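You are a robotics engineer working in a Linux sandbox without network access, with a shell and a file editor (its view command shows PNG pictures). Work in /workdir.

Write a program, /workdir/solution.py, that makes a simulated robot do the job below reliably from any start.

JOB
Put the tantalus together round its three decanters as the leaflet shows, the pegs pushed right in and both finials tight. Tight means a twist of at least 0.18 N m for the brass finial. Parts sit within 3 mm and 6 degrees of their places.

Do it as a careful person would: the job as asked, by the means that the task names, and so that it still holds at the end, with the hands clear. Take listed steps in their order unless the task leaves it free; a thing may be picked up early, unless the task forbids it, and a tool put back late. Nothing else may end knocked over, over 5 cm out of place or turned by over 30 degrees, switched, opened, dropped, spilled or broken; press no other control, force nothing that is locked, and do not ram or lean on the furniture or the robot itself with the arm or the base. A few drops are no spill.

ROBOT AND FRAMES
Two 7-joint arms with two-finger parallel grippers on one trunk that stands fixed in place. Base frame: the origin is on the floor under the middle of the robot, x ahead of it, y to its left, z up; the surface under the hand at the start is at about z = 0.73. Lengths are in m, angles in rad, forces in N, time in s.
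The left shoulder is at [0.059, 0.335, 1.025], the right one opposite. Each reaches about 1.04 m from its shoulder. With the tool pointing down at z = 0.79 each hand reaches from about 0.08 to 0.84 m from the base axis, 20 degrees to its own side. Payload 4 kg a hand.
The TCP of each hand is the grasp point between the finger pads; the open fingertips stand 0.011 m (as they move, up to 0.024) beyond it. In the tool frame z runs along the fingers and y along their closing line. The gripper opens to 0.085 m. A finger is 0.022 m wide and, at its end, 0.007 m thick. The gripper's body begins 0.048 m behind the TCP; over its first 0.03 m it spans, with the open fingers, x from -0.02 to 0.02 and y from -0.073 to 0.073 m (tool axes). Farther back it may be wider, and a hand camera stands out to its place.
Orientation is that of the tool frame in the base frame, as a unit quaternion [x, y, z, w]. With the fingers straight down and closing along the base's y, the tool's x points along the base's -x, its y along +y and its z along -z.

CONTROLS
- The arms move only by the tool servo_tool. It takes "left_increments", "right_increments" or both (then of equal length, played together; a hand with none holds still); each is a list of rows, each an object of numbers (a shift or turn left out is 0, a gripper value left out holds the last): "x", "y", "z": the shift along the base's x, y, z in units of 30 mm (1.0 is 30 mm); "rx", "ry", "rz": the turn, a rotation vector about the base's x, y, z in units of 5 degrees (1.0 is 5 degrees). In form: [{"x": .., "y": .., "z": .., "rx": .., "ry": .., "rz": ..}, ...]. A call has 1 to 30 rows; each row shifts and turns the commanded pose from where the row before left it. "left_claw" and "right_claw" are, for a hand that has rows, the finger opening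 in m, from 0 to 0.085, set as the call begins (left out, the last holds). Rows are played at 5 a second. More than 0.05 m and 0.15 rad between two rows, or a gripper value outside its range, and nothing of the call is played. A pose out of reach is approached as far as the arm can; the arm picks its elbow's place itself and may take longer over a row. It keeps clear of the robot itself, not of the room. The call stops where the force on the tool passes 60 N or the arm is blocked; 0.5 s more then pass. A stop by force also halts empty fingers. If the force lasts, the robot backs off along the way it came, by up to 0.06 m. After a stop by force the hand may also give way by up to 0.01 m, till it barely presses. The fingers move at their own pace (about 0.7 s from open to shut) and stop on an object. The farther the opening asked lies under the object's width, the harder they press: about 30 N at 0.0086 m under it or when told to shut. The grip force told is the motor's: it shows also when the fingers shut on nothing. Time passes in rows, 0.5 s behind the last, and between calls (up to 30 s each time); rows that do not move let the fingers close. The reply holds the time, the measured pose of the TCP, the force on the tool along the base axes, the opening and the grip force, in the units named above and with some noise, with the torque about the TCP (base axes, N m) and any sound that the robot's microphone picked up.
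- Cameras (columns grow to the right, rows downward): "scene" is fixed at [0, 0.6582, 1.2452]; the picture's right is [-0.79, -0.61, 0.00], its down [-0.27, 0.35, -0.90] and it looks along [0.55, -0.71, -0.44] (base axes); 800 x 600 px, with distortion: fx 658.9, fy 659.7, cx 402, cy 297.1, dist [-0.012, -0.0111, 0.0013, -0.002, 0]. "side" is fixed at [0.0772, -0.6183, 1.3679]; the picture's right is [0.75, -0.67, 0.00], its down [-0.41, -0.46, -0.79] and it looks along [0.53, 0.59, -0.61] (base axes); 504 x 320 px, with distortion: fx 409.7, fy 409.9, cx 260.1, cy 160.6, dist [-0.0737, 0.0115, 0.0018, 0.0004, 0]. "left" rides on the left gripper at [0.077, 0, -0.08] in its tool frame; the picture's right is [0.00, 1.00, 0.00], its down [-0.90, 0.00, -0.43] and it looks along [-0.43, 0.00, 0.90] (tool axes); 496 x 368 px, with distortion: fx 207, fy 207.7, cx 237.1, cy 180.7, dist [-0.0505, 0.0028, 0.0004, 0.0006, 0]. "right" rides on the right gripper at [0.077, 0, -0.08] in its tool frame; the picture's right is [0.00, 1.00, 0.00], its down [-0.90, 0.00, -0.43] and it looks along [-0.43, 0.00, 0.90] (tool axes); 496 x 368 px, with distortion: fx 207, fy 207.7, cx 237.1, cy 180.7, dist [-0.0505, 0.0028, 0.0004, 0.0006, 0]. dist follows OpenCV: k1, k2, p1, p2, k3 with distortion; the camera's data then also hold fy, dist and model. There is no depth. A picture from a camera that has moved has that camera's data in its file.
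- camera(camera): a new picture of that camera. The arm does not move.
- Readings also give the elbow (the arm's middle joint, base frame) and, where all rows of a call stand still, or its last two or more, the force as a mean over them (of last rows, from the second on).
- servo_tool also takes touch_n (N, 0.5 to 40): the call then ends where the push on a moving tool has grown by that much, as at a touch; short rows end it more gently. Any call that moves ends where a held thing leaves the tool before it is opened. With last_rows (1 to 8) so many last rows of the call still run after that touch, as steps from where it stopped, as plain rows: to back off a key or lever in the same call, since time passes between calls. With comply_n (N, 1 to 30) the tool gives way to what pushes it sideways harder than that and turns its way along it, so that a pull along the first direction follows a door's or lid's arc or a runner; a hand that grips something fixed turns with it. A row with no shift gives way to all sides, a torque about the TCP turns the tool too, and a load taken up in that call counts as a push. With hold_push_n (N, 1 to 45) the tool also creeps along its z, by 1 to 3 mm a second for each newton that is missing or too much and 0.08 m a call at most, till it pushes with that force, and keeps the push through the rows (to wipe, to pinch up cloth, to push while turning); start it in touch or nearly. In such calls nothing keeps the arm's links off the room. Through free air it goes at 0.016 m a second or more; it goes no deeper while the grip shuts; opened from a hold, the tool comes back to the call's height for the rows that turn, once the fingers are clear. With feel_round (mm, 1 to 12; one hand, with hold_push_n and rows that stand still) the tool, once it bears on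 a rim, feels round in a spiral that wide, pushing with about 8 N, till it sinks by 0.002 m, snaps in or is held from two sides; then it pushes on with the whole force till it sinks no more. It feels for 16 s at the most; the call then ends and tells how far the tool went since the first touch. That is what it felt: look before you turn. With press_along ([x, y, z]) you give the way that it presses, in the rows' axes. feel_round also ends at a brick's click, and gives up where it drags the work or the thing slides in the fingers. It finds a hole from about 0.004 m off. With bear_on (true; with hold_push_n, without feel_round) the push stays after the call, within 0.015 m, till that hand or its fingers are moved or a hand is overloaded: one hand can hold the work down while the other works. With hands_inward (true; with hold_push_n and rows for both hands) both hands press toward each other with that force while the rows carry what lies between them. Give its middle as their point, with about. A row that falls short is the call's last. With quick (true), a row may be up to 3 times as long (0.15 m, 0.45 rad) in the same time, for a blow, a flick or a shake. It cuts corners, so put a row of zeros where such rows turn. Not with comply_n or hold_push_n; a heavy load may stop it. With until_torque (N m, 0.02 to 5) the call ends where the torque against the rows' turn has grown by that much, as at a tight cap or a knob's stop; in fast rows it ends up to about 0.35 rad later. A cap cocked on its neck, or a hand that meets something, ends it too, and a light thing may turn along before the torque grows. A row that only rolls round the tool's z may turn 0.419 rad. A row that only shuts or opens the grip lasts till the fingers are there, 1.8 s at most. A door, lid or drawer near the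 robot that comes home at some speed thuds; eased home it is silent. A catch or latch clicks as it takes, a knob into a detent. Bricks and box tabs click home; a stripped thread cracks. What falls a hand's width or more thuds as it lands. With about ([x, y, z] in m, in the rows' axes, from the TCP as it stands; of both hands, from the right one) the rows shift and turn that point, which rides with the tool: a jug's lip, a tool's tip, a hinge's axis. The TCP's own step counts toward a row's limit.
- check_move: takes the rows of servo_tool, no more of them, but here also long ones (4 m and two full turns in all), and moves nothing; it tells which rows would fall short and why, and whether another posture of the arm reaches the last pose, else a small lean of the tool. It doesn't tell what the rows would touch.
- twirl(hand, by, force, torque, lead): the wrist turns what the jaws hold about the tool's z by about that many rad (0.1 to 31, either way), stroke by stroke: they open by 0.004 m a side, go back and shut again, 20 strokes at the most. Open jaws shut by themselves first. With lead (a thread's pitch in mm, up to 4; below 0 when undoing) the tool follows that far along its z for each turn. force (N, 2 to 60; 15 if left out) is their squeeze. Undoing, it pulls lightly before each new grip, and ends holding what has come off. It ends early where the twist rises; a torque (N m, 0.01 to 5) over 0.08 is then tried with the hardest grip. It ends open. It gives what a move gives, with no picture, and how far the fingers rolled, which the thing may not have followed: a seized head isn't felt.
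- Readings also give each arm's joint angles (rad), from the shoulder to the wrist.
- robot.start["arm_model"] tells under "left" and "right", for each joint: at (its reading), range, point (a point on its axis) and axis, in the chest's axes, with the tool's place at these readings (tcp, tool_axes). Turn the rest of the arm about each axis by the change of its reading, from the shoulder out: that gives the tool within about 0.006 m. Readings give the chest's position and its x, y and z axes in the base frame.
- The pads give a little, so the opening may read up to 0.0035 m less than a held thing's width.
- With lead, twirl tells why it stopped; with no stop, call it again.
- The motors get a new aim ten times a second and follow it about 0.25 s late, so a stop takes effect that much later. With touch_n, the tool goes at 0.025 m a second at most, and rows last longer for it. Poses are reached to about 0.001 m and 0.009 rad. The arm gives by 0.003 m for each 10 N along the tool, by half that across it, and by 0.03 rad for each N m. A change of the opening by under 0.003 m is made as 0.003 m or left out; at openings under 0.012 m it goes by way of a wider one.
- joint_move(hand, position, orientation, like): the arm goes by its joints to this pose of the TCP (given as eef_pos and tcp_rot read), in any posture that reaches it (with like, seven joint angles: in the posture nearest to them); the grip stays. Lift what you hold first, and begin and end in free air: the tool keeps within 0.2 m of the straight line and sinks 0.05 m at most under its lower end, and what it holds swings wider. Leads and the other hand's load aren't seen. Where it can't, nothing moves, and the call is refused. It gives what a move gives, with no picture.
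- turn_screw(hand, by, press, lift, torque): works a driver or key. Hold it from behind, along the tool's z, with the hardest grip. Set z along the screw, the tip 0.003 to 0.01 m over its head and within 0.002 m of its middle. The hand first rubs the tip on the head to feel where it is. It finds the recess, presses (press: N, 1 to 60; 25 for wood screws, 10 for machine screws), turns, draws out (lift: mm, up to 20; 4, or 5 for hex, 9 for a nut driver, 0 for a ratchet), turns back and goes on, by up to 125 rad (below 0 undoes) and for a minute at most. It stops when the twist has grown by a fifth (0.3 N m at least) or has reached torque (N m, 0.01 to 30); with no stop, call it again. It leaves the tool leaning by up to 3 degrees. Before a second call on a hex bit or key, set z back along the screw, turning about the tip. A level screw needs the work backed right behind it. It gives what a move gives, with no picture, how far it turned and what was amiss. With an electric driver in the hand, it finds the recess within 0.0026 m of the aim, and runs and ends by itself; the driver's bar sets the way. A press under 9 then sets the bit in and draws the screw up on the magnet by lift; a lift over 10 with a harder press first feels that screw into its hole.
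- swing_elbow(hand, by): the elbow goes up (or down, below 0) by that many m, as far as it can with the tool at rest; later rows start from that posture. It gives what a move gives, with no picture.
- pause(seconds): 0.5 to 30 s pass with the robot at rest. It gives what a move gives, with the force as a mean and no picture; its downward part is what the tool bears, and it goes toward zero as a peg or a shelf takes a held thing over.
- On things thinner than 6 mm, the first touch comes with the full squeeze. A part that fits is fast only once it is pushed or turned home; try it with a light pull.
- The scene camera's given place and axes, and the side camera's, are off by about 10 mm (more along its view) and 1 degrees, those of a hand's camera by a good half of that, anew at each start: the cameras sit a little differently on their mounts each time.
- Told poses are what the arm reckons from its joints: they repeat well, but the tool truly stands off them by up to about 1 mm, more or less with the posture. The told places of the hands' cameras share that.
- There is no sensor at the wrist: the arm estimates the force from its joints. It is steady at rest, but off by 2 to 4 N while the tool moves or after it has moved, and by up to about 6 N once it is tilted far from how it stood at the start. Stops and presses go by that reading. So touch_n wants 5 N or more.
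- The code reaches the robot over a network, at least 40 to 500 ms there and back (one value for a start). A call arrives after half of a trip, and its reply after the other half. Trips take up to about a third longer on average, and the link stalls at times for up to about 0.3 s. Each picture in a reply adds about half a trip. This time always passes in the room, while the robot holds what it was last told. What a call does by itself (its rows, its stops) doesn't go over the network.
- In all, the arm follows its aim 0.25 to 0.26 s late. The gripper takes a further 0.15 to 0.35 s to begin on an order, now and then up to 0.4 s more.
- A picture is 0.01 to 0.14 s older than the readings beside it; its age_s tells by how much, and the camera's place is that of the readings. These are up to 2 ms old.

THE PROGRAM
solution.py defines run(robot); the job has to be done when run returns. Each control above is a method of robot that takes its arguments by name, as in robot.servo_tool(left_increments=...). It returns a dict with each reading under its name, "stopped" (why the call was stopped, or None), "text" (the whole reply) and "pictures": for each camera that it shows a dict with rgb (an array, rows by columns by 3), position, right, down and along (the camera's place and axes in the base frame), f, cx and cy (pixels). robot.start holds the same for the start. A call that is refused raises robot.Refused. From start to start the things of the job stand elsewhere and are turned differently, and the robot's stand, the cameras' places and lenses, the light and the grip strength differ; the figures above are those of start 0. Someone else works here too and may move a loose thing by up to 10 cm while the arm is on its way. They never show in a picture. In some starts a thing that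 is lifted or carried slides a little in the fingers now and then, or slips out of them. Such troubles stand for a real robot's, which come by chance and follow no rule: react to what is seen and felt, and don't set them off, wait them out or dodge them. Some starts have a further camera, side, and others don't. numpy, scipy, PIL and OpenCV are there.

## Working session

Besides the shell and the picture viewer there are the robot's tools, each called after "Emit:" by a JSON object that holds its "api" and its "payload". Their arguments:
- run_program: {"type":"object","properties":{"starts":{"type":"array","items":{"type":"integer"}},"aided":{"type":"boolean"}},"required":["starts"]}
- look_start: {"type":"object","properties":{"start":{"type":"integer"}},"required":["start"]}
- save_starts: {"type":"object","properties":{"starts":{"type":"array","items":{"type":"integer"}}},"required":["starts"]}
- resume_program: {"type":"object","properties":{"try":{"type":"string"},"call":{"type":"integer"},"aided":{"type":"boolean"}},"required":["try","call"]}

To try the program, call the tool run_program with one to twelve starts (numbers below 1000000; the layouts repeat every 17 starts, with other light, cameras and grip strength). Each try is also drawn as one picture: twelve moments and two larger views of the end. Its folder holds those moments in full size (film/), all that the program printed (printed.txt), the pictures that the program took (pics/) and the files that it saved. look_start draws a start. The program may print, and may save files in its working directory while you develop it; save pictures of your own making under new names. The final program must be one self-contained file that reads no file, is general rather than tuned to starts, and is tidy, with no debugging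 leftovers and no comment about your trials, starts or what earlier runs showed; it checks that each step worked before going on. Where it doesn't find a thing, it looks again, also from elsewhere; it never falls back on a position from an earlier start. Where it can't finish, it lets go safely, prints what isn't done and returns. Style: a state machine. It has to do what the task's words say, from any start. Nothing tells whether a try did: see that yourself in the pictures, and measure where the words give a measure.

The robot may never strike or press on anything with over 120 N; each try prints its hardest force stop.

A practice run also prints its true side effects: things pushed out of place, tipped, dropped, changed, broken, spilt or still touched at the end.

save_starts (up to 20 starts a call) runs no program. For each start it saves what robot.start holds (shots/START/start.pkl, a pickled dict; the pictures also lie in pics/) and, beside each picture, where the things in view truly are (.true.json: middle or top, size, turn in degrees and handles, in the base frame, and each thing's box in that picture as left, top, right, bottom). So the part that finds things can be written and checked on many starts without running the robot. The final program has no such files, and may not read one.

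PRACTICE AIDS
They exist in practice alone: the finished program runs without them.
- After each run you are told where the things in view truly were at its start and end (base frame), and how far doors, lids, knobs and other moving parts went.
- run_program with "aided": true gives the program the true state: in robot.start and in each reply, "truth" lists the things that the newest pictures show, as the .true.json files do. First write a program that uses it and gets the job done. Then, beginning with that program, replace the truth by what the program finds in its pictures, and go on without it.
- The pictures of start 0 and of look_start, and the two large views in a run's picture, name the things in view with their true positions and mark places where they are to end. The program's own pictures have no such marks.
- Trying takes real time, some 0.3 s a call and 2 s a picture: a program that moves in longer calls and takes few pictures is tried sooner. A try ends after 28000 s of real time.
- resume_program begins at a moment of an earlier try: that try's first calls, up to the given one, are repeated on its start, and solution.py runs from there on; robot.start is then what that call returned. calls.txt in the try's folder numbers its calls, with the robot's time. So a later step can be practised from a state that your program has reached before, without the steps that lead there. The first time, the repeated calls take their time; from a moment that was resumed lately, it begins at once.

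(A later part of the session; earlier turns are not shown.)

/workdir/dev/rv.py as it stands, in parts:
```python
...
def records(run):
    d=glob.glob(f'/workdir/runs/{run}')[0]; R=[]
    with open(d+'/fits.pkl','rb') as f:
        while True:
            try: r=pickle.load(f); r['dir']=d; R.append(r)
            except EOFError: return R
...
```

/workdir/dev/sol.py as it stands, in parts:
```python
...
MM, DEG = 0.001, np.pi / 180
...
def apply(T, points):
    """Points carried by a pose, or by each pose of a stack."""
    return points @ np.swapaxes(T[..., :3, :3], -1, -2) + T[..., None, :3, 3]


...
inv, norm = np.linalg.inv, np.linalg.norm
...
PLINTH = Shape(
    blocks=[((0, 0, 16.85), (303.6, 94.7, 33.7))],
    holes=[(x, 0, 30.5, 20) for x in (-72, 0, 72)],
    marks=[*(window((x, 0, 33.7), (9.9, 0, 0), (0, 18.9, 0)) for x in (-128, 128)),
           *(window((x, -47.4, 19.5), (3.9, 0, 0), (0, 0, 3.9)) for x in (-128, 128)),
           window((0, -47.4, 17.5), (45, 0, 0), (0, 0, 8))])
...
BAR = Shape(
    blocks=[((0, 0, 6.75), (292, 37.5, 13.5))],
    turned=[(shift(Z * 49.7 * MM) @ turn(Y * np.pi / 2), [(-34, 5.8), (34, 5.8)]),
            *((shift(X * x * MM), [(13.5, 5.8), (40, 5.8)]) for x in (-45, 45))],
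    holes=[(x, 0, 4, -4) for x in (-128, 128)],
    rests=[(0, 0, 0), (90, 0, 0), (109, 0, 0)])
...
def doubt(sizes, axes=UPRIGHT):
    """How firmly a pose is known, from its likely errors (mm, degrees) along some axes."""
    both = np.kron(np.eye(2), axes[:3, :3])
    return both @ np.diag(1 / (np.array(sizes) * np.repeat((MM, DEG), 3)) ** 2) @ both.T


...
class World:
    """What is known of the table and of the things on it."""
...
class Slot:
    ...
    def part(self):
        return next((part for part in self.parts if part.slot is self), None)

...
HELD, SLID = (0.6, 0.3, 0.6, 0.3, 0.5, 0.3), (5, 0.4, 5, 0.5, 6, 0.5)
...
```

```bash
cd /workdir/dev; cat > slides.py <<'EOF'
from rv import *
NAMES={'plinth':'tantalus plinth','post':'end post','bar':'locking bar','peg':'brass peg','finial':'brass finial'}
def truthof(r,part,pose):
    c=apply(pose,part.shape.middle*((1,1,29/27.75) if part.shape is BAR else 1))[0]
    L=[t for t in r['truth'] or [] if t['name']==NAMES.get(part.name,part.name)]
    if not L: return None,None
    t=min(L,key=lambda t:norm(c-t['centre'])); return t,(c-t['centre'])/MM
if __name__=='__main__':
  W=World()
  for d in sorted(glob.glob('/workdir/runs/'+sys.argv[1])):
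    last={}
    for r in records(os.path.basename(d)):
        p=W.parts[r['part']]; near=r['extra'][0]
        if not np.allclose(near,doubt(HELD,r['views'][0][3]),rtol=0.05,atol=2e3): 
            if r['part'] in last and p.shape is not PLINTH: last.pop(r['part'])
            continue
        t,e=truthof(r,p,r['prior'])
        if not t: continue
        tool=r['views'][0][3]; rel=apply(inv(tool),np.array(t['centre']))[0]/MM
        ref=last.get(r['part'],apply(inv(tool),apply(r['prior'],p.shape.middle)[0])[0]/MM); last[r['part']]=rel
        if norm(rel-ref)>2.2: print(d[-12:],r['n'],p.name,'true slide (tool)',(rel-ref).round(1),'base',(tool[:3,:3]@(rel-ref)).round(1),'tilt',t.get('tilt'),'est',round(np.arccos(r['prior'][2,2].clip(-1,1))/DEG),'err after',truthof(r,p,r['pose'])[1].round(1))
EOF
python3 slides.py '019*'; cd ../runs/019_start7; grep -n -B7 "SETBACK" log.txt | cut -c1-150 | sed 's/  */ /g' | head -48
```

```text
s/019_start7 146 bar true slide (tool) [ 2.6  0.9 -1.1] base [-0.6  2.7  1.1] tilt 0 est 0 err after [ 0.2 -2.4  0.3]
45- finial True [ 431.5 -326.8 743. ] err [ 0.5 -1.8 0. ] tilt 0/0
46- finial True [ 421.6 -154.2 743. ] err [ 3.6 -0.2 0. ] tilt 0/0
47- 68 105 MAKE_ROOM cpu 21
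48- 70 125 go l [ 299 419 1051 0 0 70] n2 20s twist 55/68
49- 71 125 take bar right [702. -33. 789. 0. 20. 259.] -> [ 520. -588. 789. 0. 20. 270.] stop
50- 73 130 go r [698 -52 840 0 20 259] n2 5s twist 242/246
51- 74 130 fit bar q 0.14 x1 d [-2. 2.3 0. 0. 0. 1.1] err [29.1 59.5 0. ] tilt 0/0 yaw 80.2/-101.0
52: 74 130 SETBACK the bar is not where it was
--
157- 267 422 lower F [ 0.6 -2.9 2.5]
158- 270 428 -> [-0.1 0.6 0.8 -0.1 0.2 0. ] F [ 0.9 -2.2 3.8]
159- 271 428 fit post held q 0.62 x1 d [-2.1 0.1 0.1 -0.1 1.5 0. ] err [-2. -0.8 0.4] tilt 2/0 yaw 86.9/86.0
160- 274 432 inspect 
161- 274 432 fit plinth q 0.95 x1 d [0.7 0.1 0. 0. 0. 0.1] err [ 0.1 -0.8 -0.1] tilt 0/0 yaw -93.2/-94.0
162- 274 432 fit post q 0.86 x1 d [-0.8 -0.1 -1.2 0.1 -0.2 -0.3] err [-2. -0.8 0.2] tilt 1/0 yaw 86.6/87.0
163- 274 432 -> out inf
164: 274 432 SETBACK the post does not sit right
--
166- 278 442 go r [ 299 -420 1050 0 0 290] n3 5s twist 311/292
167- 278 442 MAKE_ROOM cpu 35
168- 278 442 POSTS cpu 36
169- 279 442 take post left [ 536. -183. 847. -0. -64. -3.] -> [ 539. -184. 847. -0. -65. -3.] 
170- 281 448 go l [ 486 -181 871 0 -64 -3] n2 6s twist 136/141
171- 282 448 fit post q 0.93 x1 d [ 1.3 0. 0.2 0.1 -0. -0.2] err [-0.7 -0.8 0.5] tilt 1/0 yaw 86.3/87.0
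172- 286 454 fit post q 0.90 x1 d [ 0.9 -0.4 0.2 -0. -0. -2.3] err [ 0.1 -1.2 0.7] tilt 1/0 yaw 84.1/87.0
173: 286 454 SETBACK the post has been moved
--
241- 400 632 l [-3. 0.2 -0.2] F [-2.4 -2.8 -2. ] | r [-2.7 1. 0.1] F [7.4 0.1 0.5]
242- 400 632 -> gone 44.0 False
243- 402 636 drive_home 
244- 403 636 inspect 
245- 403 636 fit plinth q 0.77 x1 d [-5.1 0.8 0. 0. 0. 1.7] err [ 0.3 0. -0.1] tilt 0/0 yaw -87.9/-88.0
246- 403 636 fit peg q 0.69 x1 d [ 8.2 5.7 1.1 0. -0.6 1.3] err [1.3 5.4 1.7] tilt 90/90
247- 403 636 -> out inf
248: 403 636 SETBACK the peg is askew in its hole
249- 403 636 RECOVER cpu 42
250- 406 642 short: left hand would fall short row 25, 26, 27, 28, 29, 30 (row 25: joint 6, 7 at its end (1 is at the shoulder); short by 0.018
251- 408 646 go l [ 420 250 1081 0 0 180] n2 4s twist 18/-155
252- 409 646 short: left hand would fall short row 20, 21, 22, 23, 24, 25, 26, 27, 28, 29, 30 (row 20: joint 6, 7 at its end (1 is at the shoul
253: 409 646 SETBACK there is no clear path for the left hand
254- 409 646 RECOVER cpu 42
255- 411 648 short: left hand would fall short row 21, 22, 23, 24, 25, 26, 27, 28, 29, 30 (row 21: joint 6, 7 at its end (1 is at the shoulder)
256- 413 650 go l [ 420 250 1080 0 0 180] n2 2s twist 18/-155
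257- 414 650 short: left hand would fall short row 21, 22, 23, 24, 25, 26, 27, 28, 29, 30 (row 21: joint 6, 7 at its end (1 is at the shoulder)
258: 414 650 SETBACK there is no clear path for the left hand
259- 414 650 RECOVER cpu 42
260- 416 652 short: left hand would fall short row 20, 21, 22, 23, 24, 25, 26, 27, 28, 29, 30 (row 20: joint 6, 7 at its end (1 is at the shoul
261- 418 654 go l [ 420 250 1080 0 0 180] n2 2s twist 18/-155
```

```bash
cd /workdir/runs/019_start7; grep -n " go \|short" log.txt | cut -c1-250 | sed 's/  */ /g' | sed -n 36,62p; sed -n 208,232p log.txt | cut -c1-150 | sed 's/  */ /g'; sed -n 30,46p log.txt
```

```text
65: 107 177 go r [ 453 -453 1020 0 0 247] n2 4s twist 261/252
66: 110 181 go r [ 505 -123 1020 0 0 247] n2 3s twist 214/214
67: 113 185 go r [ 455 -252 1020 0 0 157] n2 4s twist 145/133
68: 116 189 go r [ 475 -243 1020 0 0 77] n2 4s twist 69/54
70: 120 203 go r [670 -88 838 0 0 330] n2 14s twist 292/303
71: 124 211 go r [669 -88 838 0 0 120] n2 8s twist 99/93
72: 127 214 go r [671 -88 838 0 0 150] n2 3s twist 125/123
73: 130 218 go r [671 -88 837 0 0 240] n2 4s twist 208/213
95: 134 222 go r [671 -89 844 0 0 259] n2 4s twist 226/232
99: 145 242 go r [ 489 -539 819 0 0 300] n4 7s twist 294/312
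108: 159 264 go r [ 618 -264 812 0 -25 178] n2 6s twist 170/169
112: 174 288 go r [555 72 886 0 65 177] n3 5s twist 71/33
132: 208 335 go r [ 592 -384 812 0 -25 155] n3 6s twist 158/160
136: 222 356 go r [ 670 -229 792 0 -25 90] n3 4s twist 101/101
144: 237 380 go r [ 670 -269 802 0 42 270] n3 9s twist 264/299
148: 252 405 go r [ 539 -185 888 0 -48 357] n3 6s twist 220/207
166: 278 442 go r [ 299 -420 1050 0 0 290] n3 5s twist 311/292
170: 281 448 go l [ 486 -181 871 0 -64 -3] n2 6s twist 136/141
175: 291 467 go l [ 300 420 1050 0 0 70] n2 5s twist 69/69
179: 294 475 go l [ 488 -179 872 0 63 174] n3 8s twist 143/322
184: 311 497 go l [ 539 -185 886 0 65 176] n2 2s twist 136/-43
204: 341 536 go l [552 -91 831 0 0 176] n3 5s twist 52/222
209: 353 555 short: left hand would fall short row 8, 9, 10, 11, 12, 13, 14, 15, 16, 17, 18, 19, 20, 21, 22, 23, 24, 25, 26, 27 (row 8: joint 7 at its end (1 is at the shoulder); short by 0.013 m and 0.244 rad; another posture of the arm reach
211: 356 559 go l [368 -33 813 0 20 180] n2 5s twist 107/281
215: 371 581 go l [405 33 763 -15 20 178] n3 3s twist 102/278
218: 374 587 go r [629 -7 809 -34 -10 172] n3 6s twist 181/176
250: 406 642 short: left hand would fall short row 25, 26, 27, 28, 29, 30 (row 25: joint 6, 7 at its end (1 is at the shoulder); short by 0.018 m and 0.07 rad; another posture of the arm reaches the last pose)
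 352 555 PEGS cpu 41
 353 555 short: left hand would fall short row 8, 9, 10, 11, 12, 13, 14, 15, 16, 17, 18, 19, 20, 21, 22, 23, 24, 25, 26, 27 (row 8: joint 7 at 
 354 555 take peg left [387. -33. 761. 0. 20. 180.] -> [467. 33. 763. -15. 20. 177.] 
 356 559 go l [368 -33 813 0 20 180] n2 5s twist 107/281
 357 559 fit peg q 0.84 x1 d [ 0.5 -0.6 -0. 0. -0. 0.1] err [ 1.2 -1.6 1. ] tilt 90/90
 363 568 fit peg q 0.68 x1 d [-1.3 1. -0. 0. -0. 0.5] err [-0.1 -0.6 1. ] tilt 90/90
 369 578 -> w 15.6 F [-0.8 -1.8 -2.2]
 371 581 go l [405 33 763 -15 20 178] n3 3s twist 102/278
 372 581 fit plinth q 0.91 x1 d [0.5 0.1 0. 0. 0. 0. ] err [ 0.8 0.2 -0.1] tilt 0/0 yaw -89.8/-90.0
 372 581 back_up 
 374 587 go r [629 -7 809 -34 -10 172] n3 6s twist 181/176
 376 592 -> [614 26 766 -34 -10 172] F [ 3.7 -0.6 0.6]
 376 592 feed 
 376 592 line_up 
 377 592 fit peg held q 0.78 x1 d [-0.2 0.3 0.1 0. -0. 0.1] err [-0.3 -0.4 0.6] tilt 90/90
 377 592 fit plinth q 0.91 x1 d [-0.4 0. 0. 0. 0. 0.2] err [ 0.4 0.2 -0.1] tilt 0/0 yaw -89.7/-90.0
 385 603 push 20.0 lim 14
 386 605 l [ 4.7 -0.5 0. ] F [-0.3 -1.1 -1.6] | r [0. 0. 0.] F [ 3.7 -0.7 0.7]
 387 607 l [5.4 0.7 0.2] F [-3.7 -2. -1.6] | r [0. 0. 0.] F [ 3.7 -0.7 0.6]
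 388 609 l [ 4. -0.2 -0.5] F [-7.2 -0.6 -0.5] | r [ 1. -0.2 0.1] F [ 4.5 -0.1 -0.5]
 389 611 l [ 4.3 -0.3 -0.1] F [-7.9 -1.6 -1.1] | r [ 1. -0.6 0. ] F [ 7.1 0.3 -0.4]
 390 613 l [ 3.6 0.1 -0.3] F [-7.2 0. -0.6] | r [0. 0. 0.] F [11. -1.3 -0.2]
 391 615 l [-4.9 0.9 1.5] F [-2.3 -1.3 -2.3] | r [-4.7 1.6 0. ] F [ 7.7 -0.3 1.4]
 391 615 -> gone 20.0 False
 391 615 push 42.0 lim 21
      plinth True [555.4 -56.6 746.9] err [ 0.4 -0.6 -0.1] tilt 0/0 yaw -93.5/-94.0
      leaflet True [901.5 -65.3 863. ] err [ 4.5 -2.3  0. ] tilt 36/0
      rack True [412.1 154.9 742.8] 
      peg rest True [437.9 -60.9 738.9] 
      bar True [702.2 -29.8 757.7] err [ 1.2 -0.8  0. ] tilt 0/0 yaw 79.1/-101.0
      post True [ 565.7 -372.4  752.5] err [-0.3 -1.4 -0.5] tilt 90/90
      post True [ 591.8 -264.2  752.5] err [-0.2 -2.2 -0.5] tilt 90/90
      green decanter True [750.9 206.5 797. ] err [-0.1  0.5 -0. ] tilt 0/0
      red decanter True [504.7 198.5 797. ] err [-0.3 -0.5 -0. ] tilt 0/0
      blue decanter True [625.6 182.6 797. ] err [ 0.6 -0.4 -0. ] tilt 0/0
      green stopper True [367.3 274.  756. ] err [-0.7 -0.   0. ] tilt 0/0
      red stopper True [361.9 182.8 756. ] err [-1.1 -0.2  0. ] tilt 0/0
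      blue stopper True [437.9 280.  756. ] err [-1.1 -0.   0. ] tilt 0/0
      peg True [435.6 -89.4 747. ] err [ 0.6 -1.4  1. ] tilt 90/90
      peg True [435.3 -32.2 746.7] err [ 0.3 -0.2  0.7] tilt 90/90
      finial True [ 431.5 -326.8  743. ] err [ 0.5 -1.8  0. ] tilt 0/0
      finial True [ 421.6 -154.2  743. ] err [ 3.6 -0.2  0. ] tilt 0/0
```

```bash
cd /workdir/runs/019_start0; sed -n 917,933p log.txt | cut -c1-150 | sed 's/  */ /g';  sed -n 1040,1049p log.txt | cut -c1-150 | sed 's/  */ /g'; sed -n 1066,1099p log.txt | grep -v " go " | grep "bar\|SETB\|look" | cut -c1-150 | sed 's/  */ /g'; cd ../../dev; python3 rv.py 019_start0 0 1499:bar:post:plinth 1500:plinth:post:bar
```

```text
1472 1945 BAR cpu 84
1473 1945 short: right hand would fall short row 12, 13 (row 12: joint 1, 7 at its end (1 is at the shoulder); short by 0.047 m and 0.017 rad; a
1474 1945 take bar right [ 475. -390. 790. 0. 0. 150.] -> [554. -5. 983. 0. 0. 88.] 
1476 1951 go r [ 474 -390 844 0 0 150] n3 6s twist 217/141
1477 1951 fit bar q 0.70 x1 d [ 0.3 -0.4 0. 0. 0. -0.1] err [-0.1 0.4 0. ] tilt 0/0 yaw -30.6/150.0
1483 1959 fit bar q 0.63 x1 d [-0. 0.4 0. 0. 0. -0. ] err [-0.1 0.8 0. ] tilt 0/0 yaw -30.6/150.0
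1489 1968 -> w 11.5 F [ 0.4 1.1 -3.8]
1491 1973 go r [ 555 -4 1019 0 0 88] n3 5s twist 84/49
1491 1973 insert 
1493 1975 go r [ 513 65 1039 0 0 88] n3 2s twist 73/43
1496 1978 go r [ 506 -105 1039 0 0 88] n2 3s twist 102/53
1499 1981 go r [ 555 -5 1019 0 0 88] n3 3s twist 85/49
1499 1981 line_up 
1500 1981 fit bar held q 0.60 x1 d [-0.2 -0.2 0. -0.3 0. 0. ] err [-0.1 0.2 -0.4] tilt 0/0 yaw -92.0/88.0
1500 1981 fit plinth q 0.13 x3 d [ 0.9 0.5 0. 0. 0. -1. ] err [-0.2 1.1 -0.1] tilt 0/0 yaw -93.2/-92.0
1500 1981 SETBACK the plinth is not where it was
1500 1981 RECOVER cpu 85
1632 2163 DECANTERS cpu 92
1632 2163 STOPPERS cpu 92
1632 2163 BAR cpu 92
1633 2163 take bar right [ 494. -360. 789. -0. -20. 180.] -> [554. -9. 982. -0. -20. 88.] 
1635 2168 go r [ 513 -360 841 0 -20 180] n2 6s twist 219/174
1636 2168 fit bar q 0.65 x1 d [ 0.5 -0. 0. 0. 0. -0.2] err [0.6 0.3 0. ] tilt 0/0 yaw 179.7/0.0
1642 2176 fit bar q 0.59 x1 d [-0.5 -0.2 0. 0. 0. 0.1] err [0.1 0.1 0. ] tilt 0/0 yaw 179.8/0.0
1646 2183 -> w 11.5 F [-0.8 1.3 -2.9]
1648 2185 STOPPED stopped in row 7 (right hand): the held thing left the tool; the commanded pose is now the measured one
1648 2185 SETBACK the bar slipped out of the fingers
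1690 2237 look_round 
 bar True [ 521.1 -205.7 748.8] err [-0.3 1.4 -0.2] tilt 90/90
1707 2273 SETBACK the hands don't get at the barTraceback (most recent call last):
  File "/workdir/dev/rv.py", line 36, in <module>
    n,name,*more=a.split(':'); ims.append(shot(find(R,int(n),name),sc=2 if half==0 else max(1,round(200/half)),half=half,names=more,full=half==0))
                                               ~~~~^^^^^^^^^^^^^^^
  File "/workdir/dev/rv.py", line 30, in find
    W=World(); return [r for r in R if r['n']==n and name in W.parts[r['part']].name][0]
                      ~~~~~~~~~~~~~~~~~~~~~~~~~~~~~~~~~~~~~~~~~~~~~~~~~~~~~~~~~~~~~~~^^^
IndexError: list index out of range
```

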